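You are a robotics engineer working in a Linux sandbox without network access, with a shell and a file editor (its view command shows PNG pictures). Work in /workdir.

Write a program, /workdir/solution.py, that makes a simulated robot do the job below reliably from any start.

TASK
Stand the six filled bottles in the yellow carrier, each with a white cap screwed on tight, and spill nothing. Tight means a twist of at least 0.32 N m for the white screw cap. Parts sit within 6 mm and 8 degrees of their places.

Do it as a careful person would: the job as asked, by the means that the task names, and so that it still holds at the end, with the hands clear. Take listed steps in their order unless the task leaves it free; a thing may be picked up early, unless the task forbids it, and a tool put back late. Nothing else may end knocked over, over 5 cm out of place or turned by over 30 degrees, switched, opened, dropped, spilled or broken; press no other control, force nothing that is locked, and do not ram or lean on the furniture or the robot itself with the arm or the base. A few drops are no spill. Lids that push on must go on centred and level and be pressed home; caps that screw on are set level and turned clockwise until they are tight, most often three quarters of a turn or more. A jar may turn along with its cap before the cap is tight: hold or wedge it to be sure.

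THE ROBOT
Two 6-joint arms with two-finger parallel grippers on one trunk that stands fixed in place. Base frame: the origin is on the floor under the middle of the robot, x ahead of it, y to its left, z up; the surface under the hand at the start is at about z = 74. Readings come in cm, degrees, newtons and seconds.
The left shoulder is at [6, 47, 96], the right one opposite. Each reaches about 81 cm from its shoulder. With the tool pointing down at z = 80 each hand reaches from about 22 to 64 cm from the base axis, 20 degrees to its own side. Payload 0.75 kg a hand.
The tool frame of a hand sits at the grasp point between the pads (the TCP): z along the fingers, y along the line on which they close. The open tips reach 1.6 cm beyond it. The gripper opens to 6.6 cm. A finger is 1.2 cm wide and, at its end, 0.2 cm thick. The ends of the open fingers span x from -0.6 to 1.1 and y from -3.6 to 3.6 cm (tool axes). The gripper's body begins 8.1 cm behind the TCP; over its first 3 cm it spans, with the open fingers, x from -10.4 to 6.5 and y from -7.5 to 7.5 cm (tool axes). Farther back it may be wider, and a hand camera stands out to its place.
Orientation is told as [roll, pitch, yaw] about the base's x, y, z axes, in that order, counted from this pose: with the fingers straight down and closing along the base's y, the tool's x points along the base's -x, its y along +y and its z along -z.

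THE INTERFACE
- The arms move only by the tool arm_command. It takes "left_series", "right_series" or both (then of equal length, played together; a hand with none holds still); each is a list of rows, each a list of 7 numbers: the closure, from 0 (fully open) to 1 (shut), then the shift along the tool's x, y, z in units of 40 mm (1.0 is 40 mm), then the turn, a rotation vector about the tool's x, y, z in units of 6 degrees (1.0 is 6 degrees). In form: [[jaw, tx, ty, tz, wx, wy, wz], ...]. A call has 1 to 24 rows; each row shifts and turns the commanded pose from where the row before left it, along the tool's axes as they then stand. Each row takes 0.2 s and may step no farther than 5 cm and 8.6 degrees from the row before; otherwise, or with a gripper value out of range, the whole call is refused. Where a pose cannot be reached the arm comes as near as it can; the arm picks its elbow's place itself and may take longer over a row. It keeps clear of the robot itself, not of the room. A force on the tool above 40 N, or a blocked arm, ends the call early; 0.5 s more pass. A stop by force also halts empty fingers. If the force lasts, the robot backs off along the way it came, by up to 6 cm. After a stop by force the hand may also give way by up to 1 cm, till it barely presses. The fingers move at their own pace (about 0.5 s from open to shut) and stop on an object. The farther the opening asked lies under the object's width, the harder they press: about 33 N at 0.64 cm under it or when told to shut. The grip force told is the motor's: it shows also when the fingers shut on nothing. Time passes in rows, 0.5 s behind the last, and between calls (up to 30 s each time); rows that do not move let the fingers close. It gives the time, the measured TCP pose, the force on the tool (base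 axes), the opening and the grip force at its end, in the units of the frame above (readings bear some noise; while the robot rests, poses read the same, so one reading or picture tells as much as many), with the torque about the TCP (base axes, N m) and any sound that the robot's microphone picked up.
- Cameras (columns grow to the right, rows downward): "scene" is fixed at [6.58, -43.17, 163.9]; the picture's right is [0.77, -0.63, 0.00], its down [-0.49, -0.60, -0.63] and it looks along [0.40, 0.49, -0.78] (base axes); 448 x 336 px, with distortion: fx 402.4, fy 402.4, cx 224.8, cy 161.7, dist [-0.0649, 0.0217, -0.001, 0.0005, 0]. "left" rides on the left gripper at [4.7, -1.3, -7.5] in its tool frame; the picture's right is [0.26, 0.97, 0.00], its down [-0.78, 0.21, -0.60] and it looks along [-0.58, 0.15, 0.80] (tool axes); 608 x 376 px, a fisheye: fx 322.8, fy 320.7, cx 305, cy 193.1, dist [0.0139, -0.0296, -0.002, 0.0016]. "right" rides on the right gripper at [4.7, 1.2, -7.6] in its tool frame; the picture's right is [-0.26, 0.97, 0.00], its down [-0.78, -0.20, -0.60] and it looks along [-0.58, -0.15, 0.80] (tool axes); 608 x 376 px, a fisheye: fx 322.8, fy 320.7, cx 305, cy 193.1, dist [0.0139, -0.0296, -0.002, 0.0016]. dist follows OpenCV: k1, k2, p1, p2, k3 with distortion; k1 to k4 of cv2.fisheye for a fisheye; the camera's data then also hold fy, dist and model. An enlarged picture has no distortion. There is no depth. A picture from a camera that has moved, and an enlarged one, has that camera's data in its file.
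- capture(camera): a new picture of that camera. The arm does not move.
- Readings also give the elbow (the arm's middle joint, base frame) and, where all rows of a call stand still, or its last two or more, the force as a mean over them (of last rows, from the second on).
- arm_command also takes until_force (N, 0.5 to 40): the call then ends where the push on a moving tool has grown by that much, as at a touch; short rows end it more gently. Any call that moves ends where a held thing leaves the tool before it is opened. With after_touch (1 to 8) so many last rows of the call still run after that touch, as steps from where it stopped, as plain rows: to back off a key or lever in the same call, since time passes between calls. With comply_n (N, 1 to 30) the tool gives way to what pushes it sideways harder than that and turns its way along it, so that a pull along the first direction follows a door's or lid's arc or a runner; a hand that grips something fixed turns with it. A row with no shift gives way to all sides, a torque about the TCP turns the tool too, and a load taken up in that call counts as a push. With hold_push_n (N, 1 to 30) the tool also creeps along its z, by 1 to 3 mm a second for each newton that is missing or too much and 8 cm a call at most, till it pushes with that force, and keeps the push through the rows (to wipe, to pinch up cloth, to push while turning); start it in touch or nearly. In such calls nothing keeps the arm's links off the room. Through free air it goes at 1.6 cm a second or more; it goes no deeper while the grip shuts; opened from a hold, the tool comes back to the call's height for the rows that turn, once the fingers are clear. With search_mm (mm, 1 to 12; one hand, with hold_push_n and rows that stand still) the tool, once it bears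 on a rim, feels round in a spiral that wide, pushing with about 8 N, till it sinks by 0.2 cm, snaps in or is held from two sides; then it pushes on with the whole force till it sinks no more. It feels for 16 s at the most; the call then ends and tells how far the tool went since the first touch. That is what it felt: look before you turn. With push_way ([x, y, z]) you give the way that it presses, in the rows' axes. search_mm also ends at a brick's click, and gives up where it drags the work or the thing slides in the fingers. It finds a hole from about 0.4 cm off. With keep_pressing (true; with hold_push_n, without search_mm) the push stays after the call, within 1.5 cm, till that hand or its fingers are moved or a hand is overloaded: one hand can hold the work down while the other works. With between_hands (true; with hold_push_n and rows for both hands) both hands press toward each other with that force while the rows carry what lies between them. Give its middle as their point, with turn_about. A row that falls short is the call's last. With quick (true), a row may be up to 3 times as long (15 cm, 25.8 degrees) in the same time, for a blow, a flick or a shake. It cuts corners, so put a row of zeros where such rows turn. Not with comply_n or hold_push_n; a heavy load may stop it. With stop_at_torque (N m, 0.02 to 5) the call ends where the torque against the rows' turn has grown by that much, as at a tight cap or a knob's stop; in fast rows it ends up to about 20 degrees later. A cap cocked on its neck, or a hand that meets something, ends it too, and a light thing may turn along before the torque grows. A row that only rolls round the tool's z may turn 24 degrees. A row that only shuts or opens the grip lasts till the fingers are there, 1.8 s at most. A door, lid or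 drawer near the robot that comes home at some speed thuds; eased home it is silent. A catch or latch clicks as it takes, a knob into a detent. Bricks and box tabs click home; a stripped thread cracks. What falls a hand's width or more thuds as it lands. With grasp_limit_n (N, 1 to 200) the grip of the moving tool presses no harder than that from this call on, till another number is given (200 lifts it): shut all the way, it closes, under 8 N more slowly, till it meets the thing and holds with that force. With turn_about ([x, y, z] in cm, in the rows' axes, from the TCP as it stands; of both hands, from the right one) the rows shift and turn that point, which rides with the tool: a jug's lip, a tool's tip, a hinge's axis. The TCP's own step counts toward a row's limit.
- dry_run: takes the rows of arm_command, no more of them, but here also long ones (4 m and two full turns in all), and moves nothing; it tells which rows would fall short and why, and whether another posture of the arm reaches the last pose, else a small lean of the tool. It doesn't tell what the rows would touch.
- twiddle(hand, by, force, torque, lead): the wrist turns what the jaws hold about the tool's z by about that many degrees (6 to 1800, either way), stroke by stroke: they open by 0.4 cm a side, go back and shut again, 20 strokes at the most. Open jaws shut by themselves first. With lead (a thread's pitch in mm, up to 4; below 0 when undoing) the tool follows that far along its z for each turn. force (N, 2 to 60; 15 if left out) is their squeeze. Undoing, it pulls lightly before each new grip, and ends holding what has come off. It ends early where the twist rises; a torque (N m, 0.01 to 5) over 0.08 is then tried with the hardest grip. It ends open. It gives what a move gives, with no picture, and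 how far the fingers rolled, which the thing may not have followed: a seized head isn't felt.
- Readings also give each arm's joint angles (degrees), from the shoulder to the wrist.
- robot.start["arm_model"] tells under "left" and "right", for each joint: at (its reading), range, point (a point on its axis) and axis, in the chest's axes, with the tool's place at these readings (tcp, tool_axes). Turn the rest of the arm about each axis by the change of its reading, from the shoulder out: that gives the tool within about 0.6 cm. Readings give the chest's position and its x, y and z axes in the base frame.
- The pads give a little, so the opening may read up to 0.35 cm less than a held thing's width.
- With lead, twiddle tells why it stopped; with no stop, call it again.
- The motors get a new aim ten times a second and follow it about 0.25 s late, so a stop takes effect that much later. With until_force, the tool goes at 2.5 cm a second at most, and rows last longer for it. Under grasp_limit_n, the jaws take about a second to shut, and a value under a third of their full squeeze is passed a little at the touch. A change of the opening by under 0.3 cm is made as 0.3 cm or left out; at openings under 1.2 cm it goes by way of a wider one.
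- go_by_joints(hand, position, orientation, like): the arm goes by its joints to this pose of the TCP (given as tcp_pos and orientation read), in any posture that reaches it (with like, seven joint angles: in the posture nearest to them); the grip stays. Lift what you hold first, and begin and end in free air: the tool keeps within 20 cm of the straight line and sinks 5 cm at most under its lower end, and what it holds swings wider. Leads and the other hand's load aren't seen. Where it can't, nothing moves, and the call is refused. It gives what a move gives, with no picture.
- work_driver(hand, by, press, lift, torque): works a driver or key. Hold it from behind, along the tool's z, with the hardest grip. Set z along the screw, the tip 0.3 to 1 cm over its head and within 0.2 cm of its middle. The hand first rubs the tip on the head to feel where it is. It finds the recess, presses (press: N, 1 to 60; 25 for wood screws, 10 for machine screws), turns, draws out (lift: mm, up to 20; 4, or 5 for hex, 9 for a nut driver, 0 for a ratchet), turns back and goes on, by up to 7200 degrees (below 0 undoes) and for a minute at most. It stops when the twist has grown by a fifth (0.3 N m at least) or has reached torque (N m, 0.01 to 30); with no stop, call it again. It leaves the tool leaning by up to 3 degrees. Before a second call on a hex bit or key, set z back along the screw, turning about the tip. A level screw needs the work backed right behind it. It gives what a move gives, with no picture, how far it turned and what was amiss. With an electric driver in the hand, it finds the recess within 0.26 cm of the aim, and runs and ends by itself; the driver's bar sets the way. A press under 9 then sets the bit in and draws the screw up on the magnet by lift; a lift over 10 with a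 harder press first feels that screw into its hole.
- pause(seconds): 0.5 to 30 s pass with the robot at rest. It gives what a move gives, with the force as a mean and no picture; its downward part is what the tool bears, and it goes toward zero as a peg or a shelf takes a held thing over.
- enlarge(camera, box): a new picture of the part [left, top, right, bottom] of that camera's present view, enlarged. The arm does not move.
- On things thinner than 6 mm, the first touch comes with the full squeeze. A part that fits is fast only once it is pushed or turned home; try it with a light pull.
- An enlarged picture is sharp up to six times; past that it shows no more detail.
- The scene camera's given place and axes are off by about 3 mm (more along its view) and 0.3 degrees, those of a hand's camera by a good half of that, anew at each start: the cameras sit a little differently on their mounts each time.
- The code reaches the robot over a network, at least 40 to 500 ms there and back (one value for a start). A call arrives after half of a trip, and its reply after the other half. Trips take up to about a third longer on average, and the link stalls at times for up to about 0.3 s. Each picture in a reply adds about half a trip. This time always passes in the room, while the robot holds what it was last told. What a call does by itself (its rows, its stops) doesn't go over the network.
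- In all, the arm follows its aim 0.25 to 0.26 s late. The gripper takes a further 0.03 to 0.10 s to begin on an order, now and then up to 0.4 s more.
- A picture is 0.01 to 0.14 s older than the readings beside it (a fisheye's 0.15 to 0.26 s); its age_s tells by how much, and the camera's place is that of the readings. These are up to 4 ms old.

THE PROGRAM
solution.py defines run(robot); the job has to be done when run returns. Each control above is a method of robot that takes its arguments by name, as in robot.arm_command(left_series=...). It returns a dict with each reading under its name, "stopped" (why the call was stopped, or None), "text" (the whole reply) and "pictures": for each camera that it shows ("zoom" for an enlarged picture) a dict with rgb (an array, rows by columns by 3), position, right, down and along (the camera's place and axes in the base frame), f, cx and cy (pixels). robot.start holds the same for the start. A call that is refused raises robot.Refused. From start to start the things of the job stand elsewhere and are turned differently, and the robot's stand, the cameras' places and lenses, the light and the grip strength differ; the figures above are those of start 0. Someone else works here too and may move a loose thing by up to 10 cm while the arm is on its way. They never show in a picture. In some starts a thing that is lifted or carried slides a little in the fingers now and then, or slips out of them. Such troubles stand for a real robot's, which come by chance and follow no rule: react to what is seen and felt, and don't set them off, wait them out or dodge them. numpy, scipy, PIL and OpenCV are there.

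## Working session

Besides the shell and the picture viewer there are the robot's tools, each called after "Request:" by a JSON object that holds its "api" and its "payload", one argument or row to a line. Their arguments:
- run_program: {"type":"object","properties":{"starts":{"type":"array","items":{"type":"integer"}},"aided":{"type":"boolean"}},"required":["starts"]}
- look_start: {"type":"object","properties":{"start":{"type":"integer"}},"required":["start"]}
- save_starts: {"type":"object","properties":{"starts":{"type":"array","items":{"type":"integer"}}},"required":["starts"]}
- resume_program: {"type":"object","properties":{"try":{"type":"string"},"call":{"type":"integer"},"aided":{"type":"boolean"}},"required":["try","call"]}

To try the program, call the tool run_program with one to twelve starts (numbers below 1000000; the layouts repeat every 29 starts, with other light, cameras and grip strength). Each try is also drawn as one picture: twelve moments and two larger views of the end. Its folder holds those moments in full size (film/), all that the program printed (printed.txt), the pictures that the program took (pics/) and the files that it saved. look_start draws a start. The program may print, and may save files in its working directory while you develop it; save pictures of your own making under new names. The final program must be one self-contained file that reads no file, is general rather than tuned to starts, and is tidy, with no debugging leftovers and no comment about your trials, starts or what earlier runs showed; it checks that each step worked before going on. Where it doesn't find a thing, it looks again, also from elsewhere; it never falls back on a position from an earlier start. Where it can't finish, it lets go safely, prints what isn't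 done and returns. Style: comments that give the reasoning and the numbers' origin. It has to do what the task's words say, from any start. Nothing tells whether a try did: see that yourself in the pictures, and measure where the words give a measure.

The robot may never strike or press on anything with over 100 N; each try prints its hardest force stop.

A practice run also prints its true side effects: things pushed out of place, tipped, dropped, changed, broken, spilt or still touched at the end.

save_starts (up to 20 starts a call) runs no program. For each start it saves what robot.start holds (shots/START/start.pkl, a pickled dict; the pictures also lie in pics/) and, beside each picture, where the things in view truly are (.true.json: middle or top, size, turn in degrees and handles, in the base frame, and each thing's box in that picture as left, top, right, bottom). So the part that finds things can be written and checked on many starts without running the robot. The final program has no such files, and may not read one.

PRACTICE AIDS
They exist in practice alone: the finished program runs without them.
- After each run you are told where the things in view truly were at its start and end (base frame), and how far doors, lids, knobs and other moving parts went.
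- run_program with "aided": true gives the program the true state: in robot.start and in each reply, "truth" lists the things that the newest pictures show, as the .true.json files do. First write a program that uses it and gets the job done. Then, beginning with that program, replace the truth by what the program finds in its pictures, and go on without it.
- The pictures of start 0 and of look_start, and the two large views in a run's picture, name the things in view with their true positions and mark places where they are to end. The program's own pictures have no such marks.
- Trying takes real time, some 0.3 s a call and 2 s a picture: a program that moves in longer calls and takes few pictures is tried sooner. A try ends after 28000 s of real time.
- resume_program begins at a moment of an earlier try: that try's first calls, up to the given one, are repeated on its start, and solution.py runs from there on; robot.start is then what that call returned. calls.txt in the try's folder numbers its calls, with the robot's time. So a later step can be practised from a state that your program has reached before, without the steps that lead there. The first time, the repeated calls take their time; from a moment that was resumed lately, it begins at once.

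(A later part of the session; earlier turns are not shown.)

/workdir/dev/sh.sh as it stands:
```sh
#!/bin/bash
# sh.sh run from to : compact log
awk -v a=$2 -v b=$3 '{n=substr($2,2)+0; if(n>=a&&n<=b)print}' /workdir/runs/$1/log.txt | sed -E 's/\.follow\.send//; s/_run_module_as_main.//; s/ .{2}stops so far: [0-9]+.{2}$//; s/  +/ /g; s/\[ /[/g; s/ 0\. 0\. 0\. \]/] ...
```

Request:
{"api": "run_program", "payload": {
  "starts": [50,54,19,31,32,34,37,13,44,26,27,28],
  "aided": true
}}

```text
start 50: the program ran to its end; ended at 527 s after 237 calls; force stops 0; side effects: none; picture: runs/020_start50/film.png
truly, at the start (base frame, cm): filled bottle middle [56.6, 15.5, 86.7], turned -110.0 degrees; filled bottle middle [51.4, 26.1, 86.7], turned -53.0 degrees; filled bottle middle [39.3, 20.5, 86.7], turned -75.0 degrees; filled bottle middle [54.6, -21.5, 86.7], turned -90.0 degrees; filled bottle middle [51.6, -31.0, 86.7], turned -90.0 degrees; filled bottle middle [44.6, -24.0, 86.7], turned -90.0 degrees; white screw cap middle [32.9, -11.5, 75.7], turned 176.0 degrees; white screw cap middle [30.7, 22.2, 75.7], turned 46.0 degrees; white screw cap middle [36.8, -18.6, 75.7], turned -41.0 degrees; white screw cap middle [30.9, -1.1, 75.7], turned 89.0 degrees; white screw cap middle [31.0, -26.6, 75.7], turned 41.0 degrees; white screw cap middle [60.2, -30.4, 75.4], turned 141.0 degrees; red water sample middle [38.6, -78.5, 75.4], turned 174.0 degrees; brown sample box right front ear middle [35.9, -68.8, 74.1], turned to -0.0 degrees (shut 90.0, open 0.0); brown sample box right side middle [44.9, -68.8, 74.1], turned to 0.0 degrees (shut 90.0, open 0.0); brown sample box inner wall middle [31.2, -58.5, 74.1], turned to 0.0 degrees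 (shut 90.0, open 0.0)
truly, at the end (base frame, cm): filled bottle middle [56.6, 15.5, 86.7], turned -110.0 degrees; filled bottle middle [51.4, 26.1, 86.7], turned -53.0 degrees; filled bottle middle [50.5, 11.5, 83.5], turned 63.0 degrees; filled bottle middle [54.6, -21.5, 86.7], turned -90.0 degrees; filled bottle middle [51.6, -31.0, 86.7], turned -90.0 degrees; filled bottle middle [44.6, -24.0, 86.7], turned -90.0 degrees; white screw cap middle [32.9, -11.5, 75.7], turned 176.0 degrees; white screw cap middle [30.7, 22.2, 75.7], turned 46.0 degrees; white screw cap middle [36.8, -18.6, 75.7], turned -41.0 degrees; white screw cap middle [48.6, 20.3, 76.6], turned 97.0 degrees; white screw cap middle [31.0, -26.6, 75.7], turned 41.0 degrees; white screw cap middle [60.2, -30.4, 75.4], turned 142.0 degrees; bottle carrier middle [49.5, -5.4, 79.6], turned -91.0 degrees; six-pack leaflet middle [75.0, 2.5, 87.3], turned -87.0 degrees; grey work board middle [44.1, -4.0, 74.5], turned -90.0 degrees
truly, parts that move: brown sample box right front ear turns from 90 (shut) to 0 (open) degrees: -0 at the start, -0 to -0 on the way, -0 at the end; brown sample box right side turns from 90 (shut) to 0 (open) degrees: 0 at the start, 0 to 0 on the way, 0 at the end; brown sample box inner wall turns from 90 (shut) to 0 (open) degrees: 0 at the start, 0 to 0 on the way, 0 at the end; brown sample box left front ear turns from 90 (shut) to 0 (open) degrees: -0 at the start, -0 to -0 on the way, -0 at the end; brown sample box left side turns from 90 (shut) to 0 (open) degrees: 0 at the start, 0 to 0 on the way, 0 at the end; brown sample box left back ear turns from 90 (shut) to 0 (open) degrees: 0 at the start, 0 to 0 on the way, 0 at the end; brown sample box left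 lid wing turns from 90 (shut) to 0 (open) degrees: 0 at the start, 0 to 0 on the way, 0 at the end
filled 0 real 1908

start 54: the program ran to its end; ended at 2635 s after 1409 calls; force stops 0; side effects: six cap on the floor; picture: runs/020_start54/film.png
truly, at the start (base frame, cm): filled bottle middle [59.6, 13.5, 86.7], turned -90.0 degrees; filled bottle middle [58.8, 25.7, 86.7], turned 155.0 degrees; filled bottle middle [49.0, 14.0, 86.7], turned 15.0 degrees; filled bottle middle [59.6, -21.5, 86.7], turned -90.0 degrees; filled bottle middle [56.6, -31.0, 86.7], turned -90.0 degrees; filled bottle middle [49.6, -24.0, 86.7], turned -90.0 degrees; white screw cap middle [41.3, -0.6, 75.7], turned 21.0 degrees; white screw cap middle [35.3, -4.9, 75.7], turned 127.0 degrees; white screw cap middle [35.0, 6.5, 75.7], turned -162.0 degrees; white screw cap middle [40.2, 12.6, 75.7], turned -133.0 degrees; white screw cap middle [36.2, -26.4, 75.7], turned -30.0 degrees; white screw cap middle [43.9, -31.0, 75.7], turned 157.0 degrees; grey work board middle [49.1, -4.0, 74.5], turned -90.0 degrees; bottle carrier middle [54.6, -4.0, 79.6], turned -90.0 degrees; blue water sample middle [49.6, -39.5, 75.4], turned -178.0 degrees
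truly, at the end (base frame, cm): filled bottle middle [41.5, 11.3, 86.7], turned -43.0 degrees; filled bottle middle [51.1, 3.5, 87.2], turned 119.0 degrees; filled bottle middle [58.3, 3.5, 87.2], turned -16.0 degrees; filled bottle middle [57.9, -10.9, 87.2], turned -68.0 degrees; filled bottle middle [50.8, -3.9, 87.2], turned -73.0 degrees; filled bottle middle [57.7, -3.3, 87.2], turned -59.0 degrees; white screw cap middle [57.7, -3.3, 98.5], turned -114.0 degrees; white screw cap middle [51.1, 3.5, 98.5], turned -138.0 degrees; white screw cap middle [58.3, 3.5, 98.5], turned 30.0 degrees; white screw cap middle [-39.0, 20.0, 0.7], turned 61.0 degrees; white screw cap middle [50.8, -3.9, 98.5], turned 34.0 degrees; white screw cap middle [57.9, -10.9, 98.5], turned -152.0 degrees
truly, parts that move: brown sample box left front ear turns from 90 (shut) to 0 (open) degrees: -0 at the start, -0 to -0 on the way, -0 at the end; brown sample box left side turns from 90 (shut) to 0 (open) degrees: 0 at the start, 0 to 0 on the way, 0 at the end; brown sample box left back ear turns from 90 (shut) to 0 (open) degrees: 0 at the start, 0 to 0 on the way, 0 at the end; brown sample box left lid wing turns from 90 (shut) to 0 (open) degrees: 0 at the start, 0 to 0 on the way, 0 at the end; brown sample box inner wall turns from 90 (shut) to 0 (open) degrees: 0 at the start, 0 to 0 on the way, 0 at the end
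Looking again: the right arm was stopped: stopped in row 1 (right hand): the held thing left the tool; the commanded pose is now the measured one
Looking again: the cap is not where it should be
Looking again: the left arm was stopped: stopped in row 22 (left hand): the held thing left the tool; the commanded pose is now the measured one
Looking again: no way to go on is found
Looking again: no way to go on is found
Looking again: no way to go on is found
Looking again: no way to go on is found
Looking again: no way to go on is found
Looking again: no way to go on is found
Looking again: no way to go on is found
Looking again: no way to go on is found
Not done: 1 of the bottles are not capped and in the carrier.
filled 5 real 3752

start 19: the program ran to its end; ended at 502 s after 225 calls; force stops 0; side effects: none; picture: runs/020_start19/film.png
truly, at the start (base frame, cm): filled bottle middle [54.6, 18.5, 86.7], turned -90.0 degrees; filled bottle middle [58.5, 38.6, 85.7], turned -174.0 degrees; filled bottle middle [43.8, 25.1, 86.7], turned -165.0 degrees; filled bottle middle [56.2, -17.7, 86.7], turned -2.0 degrees; filled bottle middle [51.6, -26.0, 86.7], turned -90.0 degrees; filled bottle middle [42.6, -18.6, 86.7], turned 165.0 degrees; white screw cap middle [47.5, 18.3, 75.7], turned -89.0 degrees; white screw cap middle [37.1, 14.6, 75.7], turned -123.0 degrees; white screw cap middle [32.1, 25.6, 75.7], turned -56.0 degrees; white screw cap middle [36.0, -0.5, 75.7], turned 22.0 degrees; white screw cap middle [35.1, -20.2, 75.7], turned -178.0 degrees; bottle carrier middle [49.6, 1.0, 79.6], turned -90.0 degrees; grey work board middle [44.1, 1.0, 74.5], turned -90.0 degrees; blue water sample middle [44.6, -34.5, 75.4],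 turned -178.0 degrees; brown sample box left front ear middle [35.9, -43.2, 74.1], turned to -0.0 degrees (shut 90.0, open 0.0); brown sample box left side middle [44.9, -43.2, 74.1], turned to 0.0 degrees (shut 90.0, open 0.0)
truly, at the end (base frame, cm): filled bottle middle [54.6, 18.5, 86.7], turned -90.0 degrees; filled bottle middle [58.5, 38.6, 85.7], turned -174.0 degrees; filled bottle middle [43.8, 25.1, 86.7], turned -165.0 degrees; filled bottle middle [56.2, -17.7, 86.7], turned -2.0 degrees; filled bottle middle [51.6, -26.0, 86.7], turned -90.0 degrees; filled bottle middle [41.7, -20.2, 86.7], turned 163.0 degrees; white screw cap middle [47.5, 18.3, 75.7], turned -89.0 degrees; white screw cap middle [37.1, 14.6, 75.7], turned -123.0 degrees; white screw cap middle [32.1, 25.6, 75.7], turned -56.0 degrees; white screw cap middle [41.7, -20.2, 98.0], turned -147.0 degrees; white screw cap middle [35.1, -20.2, 75.7], turned -178.0 degrees; blue water sample middle [44.6, -34.5, 75.4], turned -178.0 degrees; bottle carrier middle [49.6, 1.0, 79.6], turned -90.0 degrees; grey work board middle [44.1, 1.0, 74.5], turned -90.0 degrees; brown sample box left side middle [44.9, -43.2, 74.1], turned to 0.0 degrees (shut 90.0, open 0.0); brown sample box left front ear middle [35.9, -43.2, 74.1], turned to -0.0 degrees (shut 90.0, open 0.0)
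truly, parts that move: brown sample box left front ear turns from 90 (shut) to 0 (open) degrees: -0 at the start, -0 to -0 on the way, -0 at the end; brown sample box left side turns from 90 (shut) to 0 (open) degrees: 0 at the start, 0 to 0 on the way, 0 at the end; brown sample box left back ear turns from 90 (shut) to 0 (open) degrees: 0 at the start, 0 to 0 on the way, 0 at the end; brown sample box left lid wing turns from 90 (shut) to 0 (open) degrees: 0 at the start, 0 to 0 on the way, 0 at the end
filled 0 real 1819

start 31: the program ran to its end; ended at 1627 s after 819 calls; force stops 0; side effects: none; picture: runs/020_start31/film.png
truly, at the start (base frame, cm): filled bottle middle [54.6, 8.5, 86.7], turned -90.0 degrees; filled bottle middle [59.2, 21.3, 86.7], turned -41.0 degrees; filled bottle middle [43.0, 15.0, 86.7], turned -118.0 degrees; filled bottle middle [57.2, -26.6, 86.7], turned 116.0 degrees; filled bottle middle [51.6, -36.0, 86.7], turned -90.0 degrees; filled bottle middle [36.1, -35.9, 86.7], turned -169.0 degrees; white screw cap middle [32.3, 10.3, 75.7], turned -90.0 degrees; white screw cap middle [38.8, 0.9, 75.7], turned -90.0 degrees; white screw cap middle [29.9, -27.7, 75.7], turned 99.0 degrees; white screw cap middle [30.7, 1.9, 75.7], turned -26.0 degrees; white screw cap middle [47.2, -27.7, 75.7], turned 151.0 degrees; white screw cap middle [38.8, -9.0, 75.7], turned 60.0 degrees; bottle carrier middle [49.6, -9.0, 79.6], turned -90.0 degrees; grey work board middle [44.1, -9.0, 74.5], turned -90.0 degrees; blue water sample middle [44.6, -44.5, 75.4], turned -178.0 degrees; brown sample box left side middle [44.9, -53.2, 74.1], turned to 0.0 degrees (shut 90.0, open 0.0)
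truly, at the end (base frame, cm): filled bottle middle [45.8, -1.8, 87.2], turned -51.0 degrees; filled bottle middle [46.2, -16.3, 87.2], turned -105.0 degrees; filled bottle middle [53.0, -2.0, 87.2], turned -134.0 degrees; filled bottle middle [46.1, -9.3, 87.2], turned 138.0 degrees; filled bottle middle [53.2, -16.4, 87.2], turned -68.0 degrees; filled bottle middle [53.4, -9.1, 87.2], turned -147.0 degrees; white screw cap middle [45.8, -1.8, 98.5], turned 40.0 degrees; white screw cap middle [46.2, -16.3, 98.5], turned -24.0 degrees; white screw cap middle [53.4, -9.1, 98.5], turned -99.0 degrees; white screw cap middle [53.0, -2.0, 98.5], turned 113.0 degrees; white screw cap middle [46.1, -9.3, 98.5], turned -106.0 degrees; white screw cap middle [53.2, -16.4, 98.5], turned -87.0 degrees
truly, parts that move: brown sample box left side turns from 90 (shut) to 0 (open) degrees: 0 at the start, 0 to 0 on the way, 0 at the end; brown sample box left front ear turns from 90 (shut) to 0 (open) degrees: -0 at the start, -0 to -0 on the way, -0 at the end; brown sample box left back ear turns from 90 (shut) to 0 (open) degrees: 0 at the start, 0 to 0 on the way, 0 at the end; brown sample box inner wall turns from 90 (shut) to 0 (open) degrees: 0 at the start, 0 to 0 on the way, 0 at the end; brown sample box left lid wing turns from 90 (shut) to 0 (open) degrees: 0 at the start, 0 to 0 on the way, 0 at the end
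Done.
filled 6 real 3127

start 32: the program ran to its end; ended at 1410 s after 807 calls; force stops 0; side effects: none; picture: runs/020_start32/film.png
truly, at the start (base frame, cm): filled bottle middle [51.5, 18.7, 86.7], turned -16.0 degrees; filled bottle middle [54.9, 29.1, 86.7], turned 155.0 degrees; filled bottle middle [32.6, 1.2, 86.7], turned -154.0 degrees; filled bottle middle [54.6, -16.5, 86.7], turned -90.0 degrees; filled bottle middle [51.6, -26.0, 86.7], turned -90.0 degrees; filled bottle middle [44.6, -19.0, 86.7], turned -90.0 degrees; white screw cap middle [30.9, 17.7, 75.7], turned 57.0 degrees; white screw cap middle [30.0, 26.8, 75.7], turned -56.0 degrees; white screw cap middle [30.4, -23.4, 75.7], turned -105.0 degrees; white screw cap middle [32.4, 10.6, 75.7], turned -11.0 degrees; white screw cap middle [29.3, -17.8, 75.7], turned -169.0 degrees; white screw cap middle [34.1, -11.9, 75.7], turned -126.0 degrees; grey work board middle [44.1, 1.0, 74.5], turned -90.0 degrees; bottle carrier middle [49.6, 1.0, 79.6], turned -90.0 degrees; blue water sample middle [44.7, -34.5, 75.4], turned -178.0 degrees; brown sample box left front ear middle [35.9, -43.2, 74.1], turned to -0.0 degrees (shut 90.0, open 0.0)
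truly, at the end (base frame, cm): filled bottle middle [53.3, 8.2, 87.2], turned -40.0 degrees; filled bottle middle [46.2, 8.2, 87.2], turned 137.0 degrees; filled bottle middle [53.6, 1.3, 87.2], turned -124.0 degrees; filled bottle middle [46.1, -6.2, 87.2], turned -83.0 degrees; filled bottle middle [46.0, 1.1, 87.2], turned -62.0 degrees; filled bottle middle [53.3, -6.3, 87.2], turned -85.0 degrees; white screw cap middle [46.1, -6.2, 98.5], turned 176.0 degrees; white screw cap middle [46.2, 8.2, 98.5], turned 57.0 degrees; white screw cap middle [46.0, 1.1, 98.5], turned 111.0 degrees; white screw cap middle [53.3, 8.2, 98.5], turned 121.0 degrees; white screw cap middle [53.6, 1.3, 98.5], turned -47.0 degrees; white screw cap middle [53.3, -6.3, 98.5], turned 61.0 degrees
truly, parts that move: brown sample box left front ear turns from 90 (shut) to 0 (open) degrees: -0 at the start, -0 to -0 on the way, -0 at the end; brown sample box left side turns from 90 (shut) to 0 (open) degrees: 0 at the start, 0 to 0 on the way, 0 at the end; brown sample box left back ear turns from 90 (shut) to 0 (open) degrees: 0 at the start, 0 to 0 on the way, 0 at the end; brown sample box left lid wing turns from 90 (shut) to 0 (open) degrees: 0 at the start, 0 to 0 on the way, 0 at the end
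Looking again: the cap is not where it should be
Done.
filled 6 real 2616

start 34: the program ran to its end; ended at 1620 s after 851 calls; force stops 0; side effects: none; picture: runs/020_start34/film.png
truly, at the start (base frame, cm): filled bottle middle [56.3, 6.7, 86.7], turned 93.0 degrees; filled bottle middle [54.1, 26.9, 85.7], turned -161.0 degrees; filled bottle middle [46.7, 3.2, 86.7], turned 178.0 degrees; filled bottle middle [54.6, -31.5, 86.7], turned -90.0 degrees; filled bottle middle [34.3, -39.4, 86.7], turned 9.0 degrees; filled bottle middle [45.6, -35.1, 86.7], turned 77.0 degrees; white screw cap middle [36.1, 8.6, 75.7], turned 26.0 degrees; white screw cap middle [33.8, -9.5, 75.7], turned -4.0 degrees; white screw cap middle [44.8, 11.7, 75.7], turned -63.0 degrees; white screw cap middle [29.9, -29.6, 75.7], turned 161.0 degrees; white screw cap middle [56.1, -40.3, 75.7], turned -143.0 degrees; white screw cap middle [35.3, -20.9, 75.7], turned -92.0 degrees; bottle carrier middle [49.6, -14.0, 79.6], turned -90.0 degrees; grey work board middle [44.1, -14.0, 74.5], turned -90.0 degrees; blue water sample middle [44.6, -49.5, 75.4], turned -178.0 degrees; six-pack leaflet middle [77.0, -17.4, 87.3], turned -77.0 degrees
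truly, at the end (base frame, cm): filled bottle middle [45.9, -21.8, 87.2], turned 96.0 degrees; filled bottle middle [46.3, -14.7, 87.2], turned 109.0 degrees; filled bottle middle [53.7, -7.4, 87.2], turned 157.0 degrees; filled bottle middle [53.5, -22.3, 87.2], turned -90.0 degrees; filled bottle middle [46.6, -7.5, 87.2], turned 48.0 degrees; filled bottle middle [53.7, -14.9, 87.2], turned 96.0 degrees; white screw cap middle [45.9, -21.8, 98.5], turned 137.0 degrees; white screw cap middle [46.3, -14.7, 98.5], turned 116.0 degrees; white screw cap middle [53.7, -7.4, 98.5], turned 79.0 degrees; white screw cap middle [53.7, -14.9, 98.5], turned 5.0 degrees; white screw cap middle [53.5, -22.3, 98.5], turned 52.0 degrees; white screw cap middle [46.6, -7.5, 98.5], turned 148.0 degrees
truly, parts that move: brown sample box left side turns from 90 (shut) to 0 (open) degrees: 0 at the start, 0 to 0 on the way, 0 at the end; brown sample box left front ear turns from 90 (shut) to 0 (open) degrees: -0 at the start, -0 to -0 on the way, -0 at the end; brown sample box left back ear turns from 90 (shut) to 0 (open) degrees: 0 at the start, 0 to 0 on the way, 0 at the end; brown sample box left lid wing turns from 90 (shut) to 0 (open) degrees: 0 at the start, 0 to 0 on the way, 0 at the end
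Done.
filled 6 real 2956

start 37: the program ran to its end; ended at 1469 s after 853 calls; force stops 0; side effects: none; picture: runs/020_start37/film.png
truly, at the start (base frame, cm): filled bottle middle [54.6, 18.5, 86.7], turned -90.0 degrees; filled bottle middle [56.4, 38.7, 85.7], turned -31.0 degrees; filled bottle middle [43.1, 17.5, 86.7], turned 109.0 degrees; filled bottle middle [54.6, -16.5, 86.7], turned -90.0 degrees; filled bottle middle [54.8, -24.8, 86.7], turned 176.0 degrees; filled bottle middle [43.7, -21.5, 86.7], turned 129.0 degrees; white screw cap middle [37.9, 26.5, 75.7], turned 119.0 degrees; white screw cap middle [35.2, 18.1, 75.7], turned -111.0 degrees; white screw cap middle [44.8, 26.5, 75.7], turned 19.0 degrees; white screw cap middle [38.8, -3.7, 75.7], turned -177.0 degrees; white screw cap middle [30.2, -3.3, 75.7], turned -146.0 degrees; white screw cap middle [33.4, -19.2, 75.7], turned -163.0 degrees; bottle carrier middle [49.6, 1.0, 79.6], turned -90.0 degrees; grey work board middle [44.1, 1.0, 74.5], turned -90.0 degrees; blue water sample middle [44.6, -34.5, 75.4], turned -178.0 degrees
truly, at the end (base frame, cm): filled bottle middle [53.4, 8.2, 87.2], turned -107.0 degrees; filled bottle middle [46.3, 8.3, 87.2], turned -86.0 degrees; filled bottle middle [53.3, 0.8, 87.2], turned 120.0 degrees; filled bottle middle [45.9, 1.2, 87.2], turned -88.0 degrees; filled bottle middle [46.0, -6.4, 87.2], turned -175.0 degrees; filled bottle middle [53.0, -6.2, 87.2], turned 138.0 degrees; white screw cap middle [46.3, 8.3, 98.5], turned -64.0 degrees; white screw cap middle [45.9, 1.2, 98.5], turned -26.0 degrees; white screw cap middle [53.4, 8.2, 98.5], turned 137.0 degrees; white screw cap middle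 [46.0, -6.4, 98.5], turned -31.0 degrees; white screw cap middle [53.3, 0.8, 98.5], turned 34.0 degrees; white screw cap middle [53.0, -6.2, 98.5], turned 39.0 degrees
truly, parts that move: brown sample box left front ear turns from 90 (shut) to 0 (open) degrees: -0 at the start, -0 to -0 on the way, -0 at the end; brown sample box left side turns from 90 (shut) to 0 (open) degrees: 0 at the start, 0 to 0 on the way, 0 at the end; brown sample box left back ear turns from 90 (shut) to 0 (open) degrees: 0 at the start, 0 to 0 on the way, 0 at the end; brown sample box left lid wing turns from 90 (shut) to 0 (open) degrees: 0 at the start, 0 to 0 on the way, 0 at the end; brown sample box inner wall turns from 90 (shut) to 0 (open) degrees: 0 at the start, 0 to 0 on the way, 0 at the end; brown sample box wall top turns from 90 (shut) to 0 (open) degrees: -0 at the start, -0 to -0 on the way, -0 at the end
Looking again: the cap is not where it should be
Done.
filled 6 real 2829

start 13: the program ran to its end; ended at 1469 s after 811 calls; force stops 0; side effects: none; picture: runs/020_start13/film.png
truly, at the start (base frame, cm): filled bottle middle [54.6, 18.5, 86.7], turned -90.0 degrees; filled bottle middle [54.1, 38.6, 85.7], turned 33.0 degrees; filled bottle middle [32.3, 27.9, 86.7], turned 49.0 degrees; filled bottle middle [54.6, -16.5, 86.7], turned -90.0 degrees; filled bottle middle [51.6, -26.0, 86.7], turned -90.0 degrees; filled bottle middle [44.6, -19.0, 86.7], turned -90.0 degrees; white screw cap middle [37.1, 18.7, 75.7], turned 83.0 degrees; white screw cap middle [42.7, 24.4, 75.7], turned -113.0 degrees; white screw cap middle [38.7, -2.4, 75.7], turned 144.0 degrees; white screw cap middle [35.7, -17.7, 75.7], turned -4.0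 degrees; white screw cap middle [33.2, 12.8, 75.7], turned -156.0 degrees; white screw cap middle [33.4, -22.3, 75.7], turned 6.0 degrees; blue water sample middle [44.6, -34.5, 75.4], turned -178.0 degrees; bottle carrier middle [49.6, 1.0, 79.6], turned -90.0 degrees; grey work board middle [44.1, 1.0, 74.5], turned -90.0 degrees; brown sample box left front ear middle [35.9, -43.2, 74.1], turned to -0.0 degrees (shut 90.0, open 0.0)
truly, at the end (base frame, cm): filled bottle middle [53.2, 8.2, 87.2], turned -111.0 degrees; filled bottle middle [46.1, 8.5, 87.2], turned -8.0 degrees; filled bottle middle [53.2, -6.0, 87.2], turned 7.0 degrees; filled bottle middle [46.2, 1.0, 87.2], turned -54.0 degrees; filled bottle middle [46.2, -6.0, 87.2], turned -71.0 degrees; filled bottle middle [53.2, 0.9, 87.2], turned -86.0 degrees; white screw cap middle [53.2, -6.0, 98.5], turned -122.0 degrees; white screw cap middle [53.2, 8.2, 98.5], turned 14.0 degrees; white screw cap middle [46.2, -6.0, 98.5], turned 58.0 degrees; white screw cap middle [46.2, 1.0, 98.5], turned -129.0 degrees; white screw cap middle [46.1, 8.5, 98.5], turned 59.0 degrees; white screw cap middle [53.2, 0.9, 98.5], turned 139.0 degrees
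truly, parts that move: brown sample box left front ear turns from 90 (shut) to 0 (open) degrees: -0 at the start, -0 to -0 on the way, -0 at the end; brown sample box left side turns from 90 (shut) to 0 (open) degrees: 0 at the start, 0 to 0 on the way, 0 at the end; brown sample box left back ear turns from 90 (shut) to 0 (open) degrees: 0 at the start, 0 to 0 on the way, 0 at the end; brown sample box left lid wing turns from 90 (shut) to 0 (open) degrees: 0 at the start, 0 to 0 on the way, 0 at the end
Done.
filled 6 real 2957

start 44: the program ran to its end; ended at 1526 s after 849 calls; force stops 0; side effects: none; picture: runs/020_start44/film.png
truly, at the start (base frame, cm): filled bottle middle [55.3, 21.6, 86.7], turned 3.0 degrees; filled bottle middle [54.3, 31.0, 86.7], turned -66.0 degrees; filled bottle middle [33.7, 13.4, 86.7], turned -117.0 degrees; filled bottle middle [54.6, -16.5, 86.7], turned -90.0 degrees; filled bottle middle [51.6, -26.0, 86.7], turned -90.0 degrees; filled bottle middle [44.6, -19.0, 86.7], turned -90.0 degrees; white screw cap middle [35.1, 24.8, 75.7], turned -118.0 degrees; white screw cap middle [30.6, -8.1, 75.7], turned 155.0 degrees; white screw cap middle [37.2, -13.3, 75.7], turned 34.0 degrees; white screw cap middle [37.8, -1.9, 75.7], turned -15.0 degrees; white screw cap middle [35.7, -25.2, 75.7], turned 61.0 degrees; white screw cap middle [30.0, -23.1, 75.7], turned -8.0 degrees; bottle carrier middle [49.6, 1.0, 79.6], turned -90.0 degrees; grey work board middle [44.1, 1.0, 74.5], turned -90.0 degrees; blue water sample middle [44.6, -34.5, 75.4], turned -178.0 degrees; six-pack leaflet middle [72.4, -1.4, 87.3], turned -94.0 degrees
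truly, at the end (base frame, cm): filled bottle middle [46.0, 8.1, 87.2], turned -15.0 degrees; filled bottle middle [46.1, -6.3, 87.2], turned -138.0 degrees; filled bottle middle [53.4, 1.0, 87.2], turned -99.0 degrees; filled bottle middle [53.4, 8.0, 87.2], turned -43.0 degrees; filled bottle middle [45.9, 1.0, 87.2], turned -63.0 degrees; filled bottle middle [53.5, -6.6, 87.2], turned -82.0 degrees; white screw cap middle [53.4, 1.0, 98.5], turned 60.0 degrees; white screw cap middle [53.5, -6.6, 98.5], turned -61.0 degrees; white screw cap middle [46.1, -6.3, 98.5], turned 136.0 degrees; white screw cap middle [46.0, 8.1, 98.5], turned -139.0 degrees; white screw cap middle [53.4, 8.0, 98.5], turned 138.0 degrees; white screw cap middle [45.9, 1.0, 98.5], turned 134.0 degrees
truly, parts that move: brown sample box left front ear turns from 90 (shut) to 0 (open) degrees: -0 at the start, -0 to -0 on the way, -0 at the end; brown sample box left side turns from 90 (shut) to 0 (open) degrees: 0 at the start, 0 to 0 on the way, 0 at the end; brown sample box left back ear turns from 90 (shut) to 0 (open) degrees: 0 at the start, 0 to 0 on the way, 0 at the end; brown sample box left lid wing turns from 90 (shut) to 0 (open) degrees: 0 at the start, 0 to 0 on the way, 0 at the end
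Done.
filled 6 real 2768

start 26: the program ran to its end; ended at 551 s after 278 calls; force stops 0; side effects: none; picture: runs/020_start26/film.png
truly, at the start (base frame, cm): filled bottle middle [53.7, 7.2, 86.7], turned -17.0 degrees; filled bottle middle [52.5, 21.7, 86.7], turned 75.0 degrees; filled bottle middle [44.6, 11.0, 86.7], turned -90.0 degrees; filled bottle middle [54.6, -26.5, 86.7], turned -90.0 degrees; filled bottle middle [59.1, -35.3, 86.7], turned 17.0 degrees; filled bottle middle [43.1, -29.7, 86.7], turned -137.0 degrees; white screw cap middle [34.5, 14.3, 75.7], turned 101.0 degrees; white screw cap middle [30.6, -25.2, 75.7], turned -24.0 degrees; white screw cap middle [30.4, -13.8, 75.7], turned 57.0 degrees; white screw cap middle [38.3, 3.0, 75.7], turned 149.0 degrees; white screw cap middle [34.9, -33.7, 75.7], turned -123.0 degrees; white screw cap middle [31.8, -5.2, 75.7], turned -16.0 degrees; grey work board middle [44.1, -9.0, 74.5], turned -90.0 degrees; bottle carrier middle [49.6, -9.0, 79.6], turned -90.0 degrees; blue water sample middle [44.7, -44.5, 75.4], turned -178.0 degrees; six-pack leaflet middle [74.7, -7.3, 87.3], turned -91.0 degrees
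truly, at the end (base frame, cm): filled bottle middle [53.7, 7.2, 86.7], turned -17.0 degrees; filled bottle middle [52.5, 21.7, 86.7], turned 75.0 degrees; filled bottle middle [53.1, -2.0, 87.2], turned -92.0 degrees; filled bottle middle [54.6, -26.5, 86.7], turned -90.0 degrees; filled bottle middle [59.1, -35.3, 86.7], turned 17.0 degrees; filled bottle middle [36.9, -20.1, 86.7], turned -120.0 degrees; white screw cap middle [34.5, 14.3, 75.7], turned 101.0 degrees; white screw cap middle [30.6, -25.2, 75.7], turned -24.0 degrees; white screw cap middle [30.4, -13.8, 75.7], turned 57.0 degrees; white screw cap middle [36.9, -20.1, 98.0], turned 0.0 degrees; white screw cap middle [34.9, -33.7, 75.7], turned -123.0 degrees; white screw cap middle [53.1, -2.0, 98.5], turned 136.0 degrees; grey work board middle [44.1, -9.0, 74.5], turned -90.0 degrees; bottle carrier middle [49.6, -9.0, 79.6], turned -90.0 degrees; blue water sample middle [44.7, -44.5, 75.4], turned -178.0 degrees; brown sample box left front ear middle [35.9, -53.2, 74.1], turned to -0.0 degrees (shut 90.0, open 0.0)
truly, parts that move: brown sample box left side turns from 90 (shut) to 0 (open) degrees: 0 at the start, 0 to 0 on the way, 0 at the end; brown sample box left back ear turns from 90 (shut) to 0 (open) degrees: 0 at the start, 0 to 0 on the way, 0 at the end; brown sample box left front ear turns from 90 (shut) to 0 (open) degrees: -0 at the start, -0 to -0 on the way, -0 at the end; brown sample box front wall turns from 90 (shut) to 0 (open) degrees: -0 at the start, -0 to -0 on the way, -0 at the end; brown sample box inner wall turns from 90 (shut) to 0 (open) degrees: 0 at the start, 0 to 0 on the way, 0 at the end
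filled 1 real 1668

start 27: the program ran to its end; ended at 1292 s after 753 calls; force stops 0; side effects: none; picture: runs/020_start27/film.png
truly, at the start (base frame, cm): filled bottle middle [52.9, 18.0, 86.7], turned 124.0 degrees; filled bottle middle [53.6, 28.4, 86.7], turned -63.0 degrees; filled bottle middle [32.1, 10.6, 86.7], turned -177.0 degrees; filled bottle middle [51.7, -15.5, 86.7], turned 21.0 degrees; filled bottle middle [51.6, -26.0, 86.7], turned -90.0 degrees; filled bottle middle [41.3, -17.8, 86.7], turned 81.0 degrees; white screw cap middle [37.1, 18.5, 75.7], turned 175.0 degrees; white screw cap middle [36.0, 26.2, 75.7], turned 153.0 degrees; white screw cap middle [44.7, 21.8, 75.7], turned 73.0 degrees; white screw cap middle [30.1, -5.2, 75.7], turned 138.0 degrees; white screw cap middle [44.4, 16.2, 75.7], turned 23.0 degrees; white screw cap middle [32.6, -24.6, 75.7], turned 172.0 degrees; bottle carrier middle [49.6, 1.0, 79.6], turned -90.0 degrees; grey work board middle [44.1, 1.0, 74.5], turned -90.0 degrees; blue water sample middle [44.7, -34.5, 75.4], turned -178.0 degrees; brown sample box left front ear middle [35.9, -43.2, 74.1], turned to -0.0 degrees (shut 90.0, open 0.0)
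truly, at the end (base frame, cm): filled bottle middle [53.1, 8.1, 87.2], turned 108.0 degrees; filled bottle middle [46.2, 1.1, 87.2], turned -88.0 degrees; filled bottle middle [53.2, 1.1, 87.2], turned -156.0 degrees; filled bottle middle [46.1, -6.3, 87.2], turned 31.0 degrees; filled bottle middle [46.2, 8.3, 87.2], turned -9.0 degrees; filled bottle middle [53.2, -6.6, 87.2], turned 86.0 degrees; white screw cap middle [46.1, -6.3, 98.5], turned -89.0 degrees; white screw cap middle [53.1, 8.1, 98.5], turned -44.0 degrees; white screw cap middle [46.2, 1.1, 98.5], turned -93.0 degrees; white screw cap middle [53.2, 1.0, 98.5], turned -39.0 degrees; white screw cap middle [46.2, 8.3, 98.5], turned 170.0 degrees; white screw cap middle [53.2, -6.6, 98.5], turned 12.0 degrees
truly, parts that move: brown sample box left front ear turns from 90 (shut) to 0 (open) degrees: -0 at the start, -0 to -0 on the way, -0 at the end; brown sample box left side turns from 90 (shut) to 0 (open) degrees: 0 at the start, 0 to 0 on the way, 0 at the end; brown sample box left back ear turns from 90 (shut) to 0 (open) degrees: 0 at the start, 0 to 0 on the way, 0 at the end; brown sample box left lid wing turns from 90 (shut) to 0 (open) degrees: 0 at the start, 0 to 0 on the way, 0 at the end
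Done.
filled 6 real 2427

start 28: the program ran to its end; ended at 1560 s after 872 calls; force stops 0; side effects: none; picture: runs/020_start28/film.png
truly, at the start (base frame, cm): filled bottle middle [54.6, 18.5, 86.7], turned -90.0 degrees; filled bottle middle [57.7, 27.5, 86.7], turned -152.0 degrees; filled bottle middle [36.2, -1.6, 86.7], turned 173.0 degrees; filled bottle middle [54.6, -16.5, 86.7], turned -90.0 degrees; filled bottle middle [51.6, -26.0, 86.7], turned -90.0 degrees; filled bottle middle [43.3, -23.5, 86.7], turned -168.0 degrees; white screw cap middle [30.9, 5.7, 75.7], turned -62.0 degrees; white screw cap middle [39.2, 25.9, 75.7], turned -48.0 degrees; white screw cap middle [32.3, 23.3, 75.7], turned -142.0 degrees; white screw cap middle [35.5, -8.6, 75.7], turned -174.0 degrees; white screw cap middle [32.1, -24.8, 75.7], turned -139.0 degrees; white screw cap middle [34.1, -13.8, 75.7], turned -54.0 degrees; bottle carrier middle [49.6, 1.0, 79.6], turned -90.0 degrees; grey work board middle [44.1, 1.0, 74.5], turned -90.0 degrees; blue water sample middle [44.7, -34.5, 75.4], turned -178.0 degrees; brown sample box left front ear middle [35.9, -43.2, 74.1], turned to -0.0 degrees (shut 90.0, open 0.0)
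truly, at the end (base frame, cm): filled bottle middle [53.2, 8.3, 87.2], turned -110.0 degrees; filled bottle middle [45.8, 8.2, 87.2], turned 168.0 degrees; filled bottle middle [53.1, 0.7, 87.2], turned -154.0 degrees; filled bottle middle [46.2, -6.2, 87.2], turned -97.0 degrees; filled bottle middle [46.3, 1.1, 87.2], turned -62.0 degrees; filled bottle middle [53.5, -6.3, 87.2], turned -158.0 degrees; white screw cap middle [53.5, -6.3, 98.5], turned 140.0 degrees; white screw cap middle [45.8, 8.2, 98.5], turned 43.0 degrees; white screw cap middle [53.2, 8.3, 98.5], turned -57.0 degrees; white screw cap middle [46.3, 1.1, 98.5], turned -10.0 degrees; white screw cap middle [53.1, 0.7, 98.5], turned 144.0 degrees; white screw cap middle [46.2, -6.2, 98.5], turned -5.0 degrees
truly, parts that move: brown sample box left front ear turns from 90 (shut) to 0 (open) degrees: -0 at the start, -0 to -0 on the way, -0 at the end; brown sample box left side turns from 90 (shut) to 0 (open) degrees: 0 at the start, 0 to 0 on the way, 0 at the end; brown sample box left back ear turns from 90 (shut) to 0 (open) degrees: 0 at the start, 0 to 0 on the way, 0 at the end; brown sample box left lid wing turns from 90 (shut) to 0 (open) degrees: 0 at the start, 0 to 0 on the way, 0 at the end
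Looking again: the cap is not in the fingers
Looking again: the left arm was stopped: stopped in row 5 (left hand): the held thing left the tool; the commanded pose is now the measured one
Looking again: the right arm was stopped: stopped in row 5 (right hand): the held thing left the tool; the commanded pose is now the measured one
Done.
filled 6 real 2766
```

```bash
cd /workdir; for s in 50 19 26; do echo == $s; grep -E "TROUBLE|TOO SLOW|Traceback|Error" runs/020_start$s/log.txt | cut -c1-200 | head -5; grep -E " ([7-9][0-9]|[0-9]{3,})s$" runs/020_start$s/log.txt | sed -E 's/\.follow\.send//; s/ p \[.* ([0-9]+s)$/ \1/' | cut -c1-150; done; for s in 54 32 37 28; do echo == $s; grep -E "TROUBLE step" runs/020_start$s/log.txt | cut -c1-130 | head -4; done
```

```text
== 50
 525.2 #236  TOO SLOW
 526.8 #237  TOO SLOW
 452.2 #195    screw.roll.send l 21 {'hold_push_n': 5, 'stop_at_torque': 0.15} 102s
 455.6 #196    screw.roll.send l 13 {'hold_push_n': 5, 'stop_at_torque': 0.15} 124s
 491.8 #221    line r 8  94s
 519.5 #234    line l 16  167s
== 19
 501.1 #224  TOO SLOW
 502.3 #225  TOO SLOW
 437.3 #189    screw.roll.send r 21 {'hold_push_n': 5, 'stop_at_torque': 0.15} 161s
 440.7 #190    screw.roll.send r 13 {'hold_push_n': 5, 'stop_at_torque': 0.15} 74s
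 441.9 #191    open.rest.send r 1  70s
 472.6 #211    line l 8  96s
== 26
 550.4 #278  TOO SLOW
 514.5 #257    set_cap.rest.send r 8 {'hold_push_n': 5} 81s
 519.7 #259    screw.roll.send r 21 {'hold_push_n': 5, 'stop_at_torque': 0.15} 179s
 523.1 #260    screw.roll.send r 13 {'hold_push_n': 5, 'stop_at_torque': 0.15} 82s
 531.3 #265    screw.roll.send r 24 {'hold_push_n': 5, 'stop_at_torque': 0.15} 77s
== 54
 593.0 #331  TROUBLE step the right arm was stopped: stopped in row 1 (right hand): the held thing left the tool; the commanded po
 678.8 #385  TROUBLE step the cap is not where it should be
1334.7 #785  TROUBLE step the left arm was stopped: stopped in row 22 (left hand): the held thing left the tool; the commanded pos
1494.3 #864  TROUBLE step no way to go on is found
== 32
 590.7 #319  TROUBLE step the cap is not where it should be
== 37
1170.0 #665  TROUBLE step the cap is not where it should be
== 28
 432.0 #216  TROUBLE step the cap is not in the fingers
 647.9 #341  TROUBLE step the left arm was stopped: stopped in row 5 (left hand): the held thing left the tool; the commanded pose
1098.0 #604  TROUBLE step the right arm was stopped: stopped in row 5 (right hand): the held thing left the tool; the commanded po
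```

```bash
cd /workdir; bash dev/sh.sh 020_start50 208 237 215 | grep -v -E "CHECK|GONE"
```

```text
 472.5 #208 screw.tighten.send l 3 p [39.74 20.78 99.21] z [0.02 -0.01 -1. ] q [37.7 13.4 85.5 0.7 81.2 40.6] F [-0.4 -0.6 0.8] Tz 0.23 -0.2 gap 3.04 30.3
 473.9 #209 screw.tighten.send l 3 p [39.74 20.77 99.2 ] z [0.01 -0.01 -1. ] q [37.7 13.4 85.5 0.7 81.2 37.7] F [-0.8 0.9 0.4] Tz 0.3 -0.18 gap 3.01 30.1
 475.3 #210 screw.tighten.send l 3 p [39.73 20.76 99.2 ] z [0.01 -0.01 -1. ] q [37.7 13.4 85.5 0.8 81.2 35.2] F [-0.8 -0.3 0.2] Tz 0.29 -0.25 gap 3.01 30.4
 476.6 #211 screw.tighten.send l 3 p [39.73 20.76 99.2 ] z [0.01 -0.02 -1. ] q [37.7 13.4 85.5 0.9 81.2 32.3] F [-0.1 -1.2 -0.9] Tz 0.34 -0.29 gap 3.01 30.1
 478.0 #212 screw.tighten.send l 3 p [39.76 20.71 99.18] z [0.01 -0.02 -1. ] q [37.6 13.5 85.4 1. 81.1 29.3] F [0.8 -0.2 0.1] Tz 0.33 -0.27 gap 3.01 30.3
 479.4 #213 screw.tighten.send l 3 p [39.76 20.7 99.18] z [0.01 -0.02 -1. ] q [37.7 13.4 85.5 1. 81.1 26.3] F [-1. -0.8 0.1] Tz 0.36 -0.3 gap 3.01 30.1
 480.7 #214 screw.tighten.send l 3 p [39.77 20.7 99.2 ] z [0.01 -0.02 -1. ] q [37.7 13.5 85.4 1. 81.2 23.7] F [-0.7 -1.3 -0.2] Tz 0.33 -0.35 gap 3.01 30.6
 482.1 #215 screw.tighten.send l 3 p [39.78 20.7 99.21] z [0.01 -0.02 -1. ] q [37.6 13.4 85.4 1.1 81.1 21.5] F [0. -1.4 -0.1] Tz 0.49 -0.5 gap 3.01 30.1
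 482.1 #215 TWIST 0.5
 482.1 #216 TRUTH screwed True bottle [39.81 20.7 86.7 ] top 98.4 tilt 0 yaw -71.0 | ew cap [39.71 20.7 98. ] top 98.7 tilt 0 yaw -95.0
 483.4 #217 open.rest.send l 1 p [39.81 20.77 99.2 ] z [0.02 -0.02 -1. ] q [37.7 13.4 85.4 0.7 81.1 18. ] F [-0.6 0.8 0.1] Tz -0.01 0.01 gap 4.61 0.0
 485.8 #218 line l 8 p [39.68 20.88 104.37] z [0. -0.01 -1. ] q [37.7 13. 76.1 0.7 91.8 18.2] F [0. 0.7 -1.9] Tz -0.01 0.0 gap 4.61 0.1
 488.3 #219 glide l 9 p [30.6 40.32 123.12] z [0.37 -0.08 -0.93] q [16.3 -25.3 83.2 -0.8 101.1 15.5] F [2. -0.2 1.9] Tz -0.03 -0.01 gap 4.61 0.0
 489.5 #220 open.rest.send r 1 p [39.26 20.27 88.93] z [0.76 0.63 -0.17] q [72.1 64.8 46.8 -107. 33.4 112.4] F [-0.7 -1.5 0.9] Tz -0.02 -0.01 gap 6.59 0.1
 491.8 #221 line r 8 p [34.91 16.39 89.98] z [0.76 0.63 -0.17] q [75.3 52.2 70.7 -118.8 40.2 128.7] F [1.9 4.7 -1.4] Tz 0.04 -0.04 gap 6.59 0.0
 497.4 #222 glide r 24 p [47.9 -31. 120.95] z [0.76 -0.28 -0.59] q [39.5 -2. 79.8 -47.9 74.6 61.6] F [1.3 2.7 1.6] Tz 0.03 0.01 gap 6.59 0.0
 500.8 #223 glide r 13 p [30.27 -40.56 122.94] z [0.36 0.14 -0.92] q [12.7 -26.7 85.2 2. 100.1 13.2] F [2.1 0.9 2. ] Tz -0.02 -0.01 gap 6.59 0.0
 500.8 #223 >> stow
 500.8 #223 >> carry [39.7 20.6 98.4] [53.9 3.4 98.9]
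 505.4 #224 glide l 18 p [36.42 25.27 105.04] z [0.48 -0.72 -0.51] q [19.6 -22.1 133.1 66.7 35.5 -86.9] F [1.2 0.3 1.3] Tz -0.06 -0.01 gap 4.61 0.1
 506.5 #225 open.rest.send l 1 p [36.37 25.3 104.81] z [0.48 -0.71 -0.51] q [19.7 -22.1 133.7 67.7 34.8 -87.6] F [0.6 0.6 1.5] Tz -0.12 -0.01 gap 4.99 0.0
 507.8 #227 LOOK 48 carry.sight.approach left
 509.6 #228 glide l 3 p [36.75 25.19 102. ] z [0.44 -0.7 -0.57] q [19.7 -18. 133.7 66.3 35.2 -86. ] F [-0.9 -0.8 0.3] Tz 0.01 -0.02 gap 4.99 0.1
 510.8 #230 LOOK 49 carry.sight.approach left
 510.8 #230 FIT stow.carry.sight CAPPED_BOTTLE [39.72 20.77 98.37] moved [-0.01 0.22 -0.03] sup [0.8] bottle [39.81 20.7 86.7 ] top 98.4 tilt 0 yaw -71.0
 513.2 #231 line l 6 p [39.33 21.46 97.68] z [0.43 -0.69 -0.58] q [25.3 -5.9 130.7 79.5 27.9 -98.4] F [-2.1 0.6 0.5] Tz -0.06 -0.01 gap 4.99 0.1
 514.2 #232 line l 1 p [39.54 21.08 98.26] z [0.43 -0.7 -0.57] q [25.6 -5.9 129.8 79.1 28.1 -97.3] F [-0.4 -0.2 -1.4] Tz -0.02 -0.01 gap 4.99 0.1
 515.5 #233 shut.rest.send l 2 {'grasp_limit_n': 200} p [39.57 21.07 98.32] z [0.43 -0.7 -0.57] q [25.7 -5.9 129.7 78.9 28. -97.2] F [0.3 0.4 0.4] Tz -0.04 0.02 gap 3.04 29.8
 519.5 #234 line l 16 p [39.4 20.99 109.67] z [0.42 -0.69 -0.59] q [26. -14.4 114.1 43.6 40.8 -55.9] F [1.1 -0.1 -7.1] Tz 0.04 -0.01 gap 3.04 29.8
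 520.5 #235 line l 1 p [39.59 20.9 109.83] z [0.44 -0.69 -0.57] q [26.2 -14.5 114.6 44.7 39.2 -57.4] F [2.5 -1.6 -5.6] Tz -0.04 0.03 gap 3.04 29.8
 525.2 #236 TOO SLOW
 526.8 #237 TOO SLOW
```

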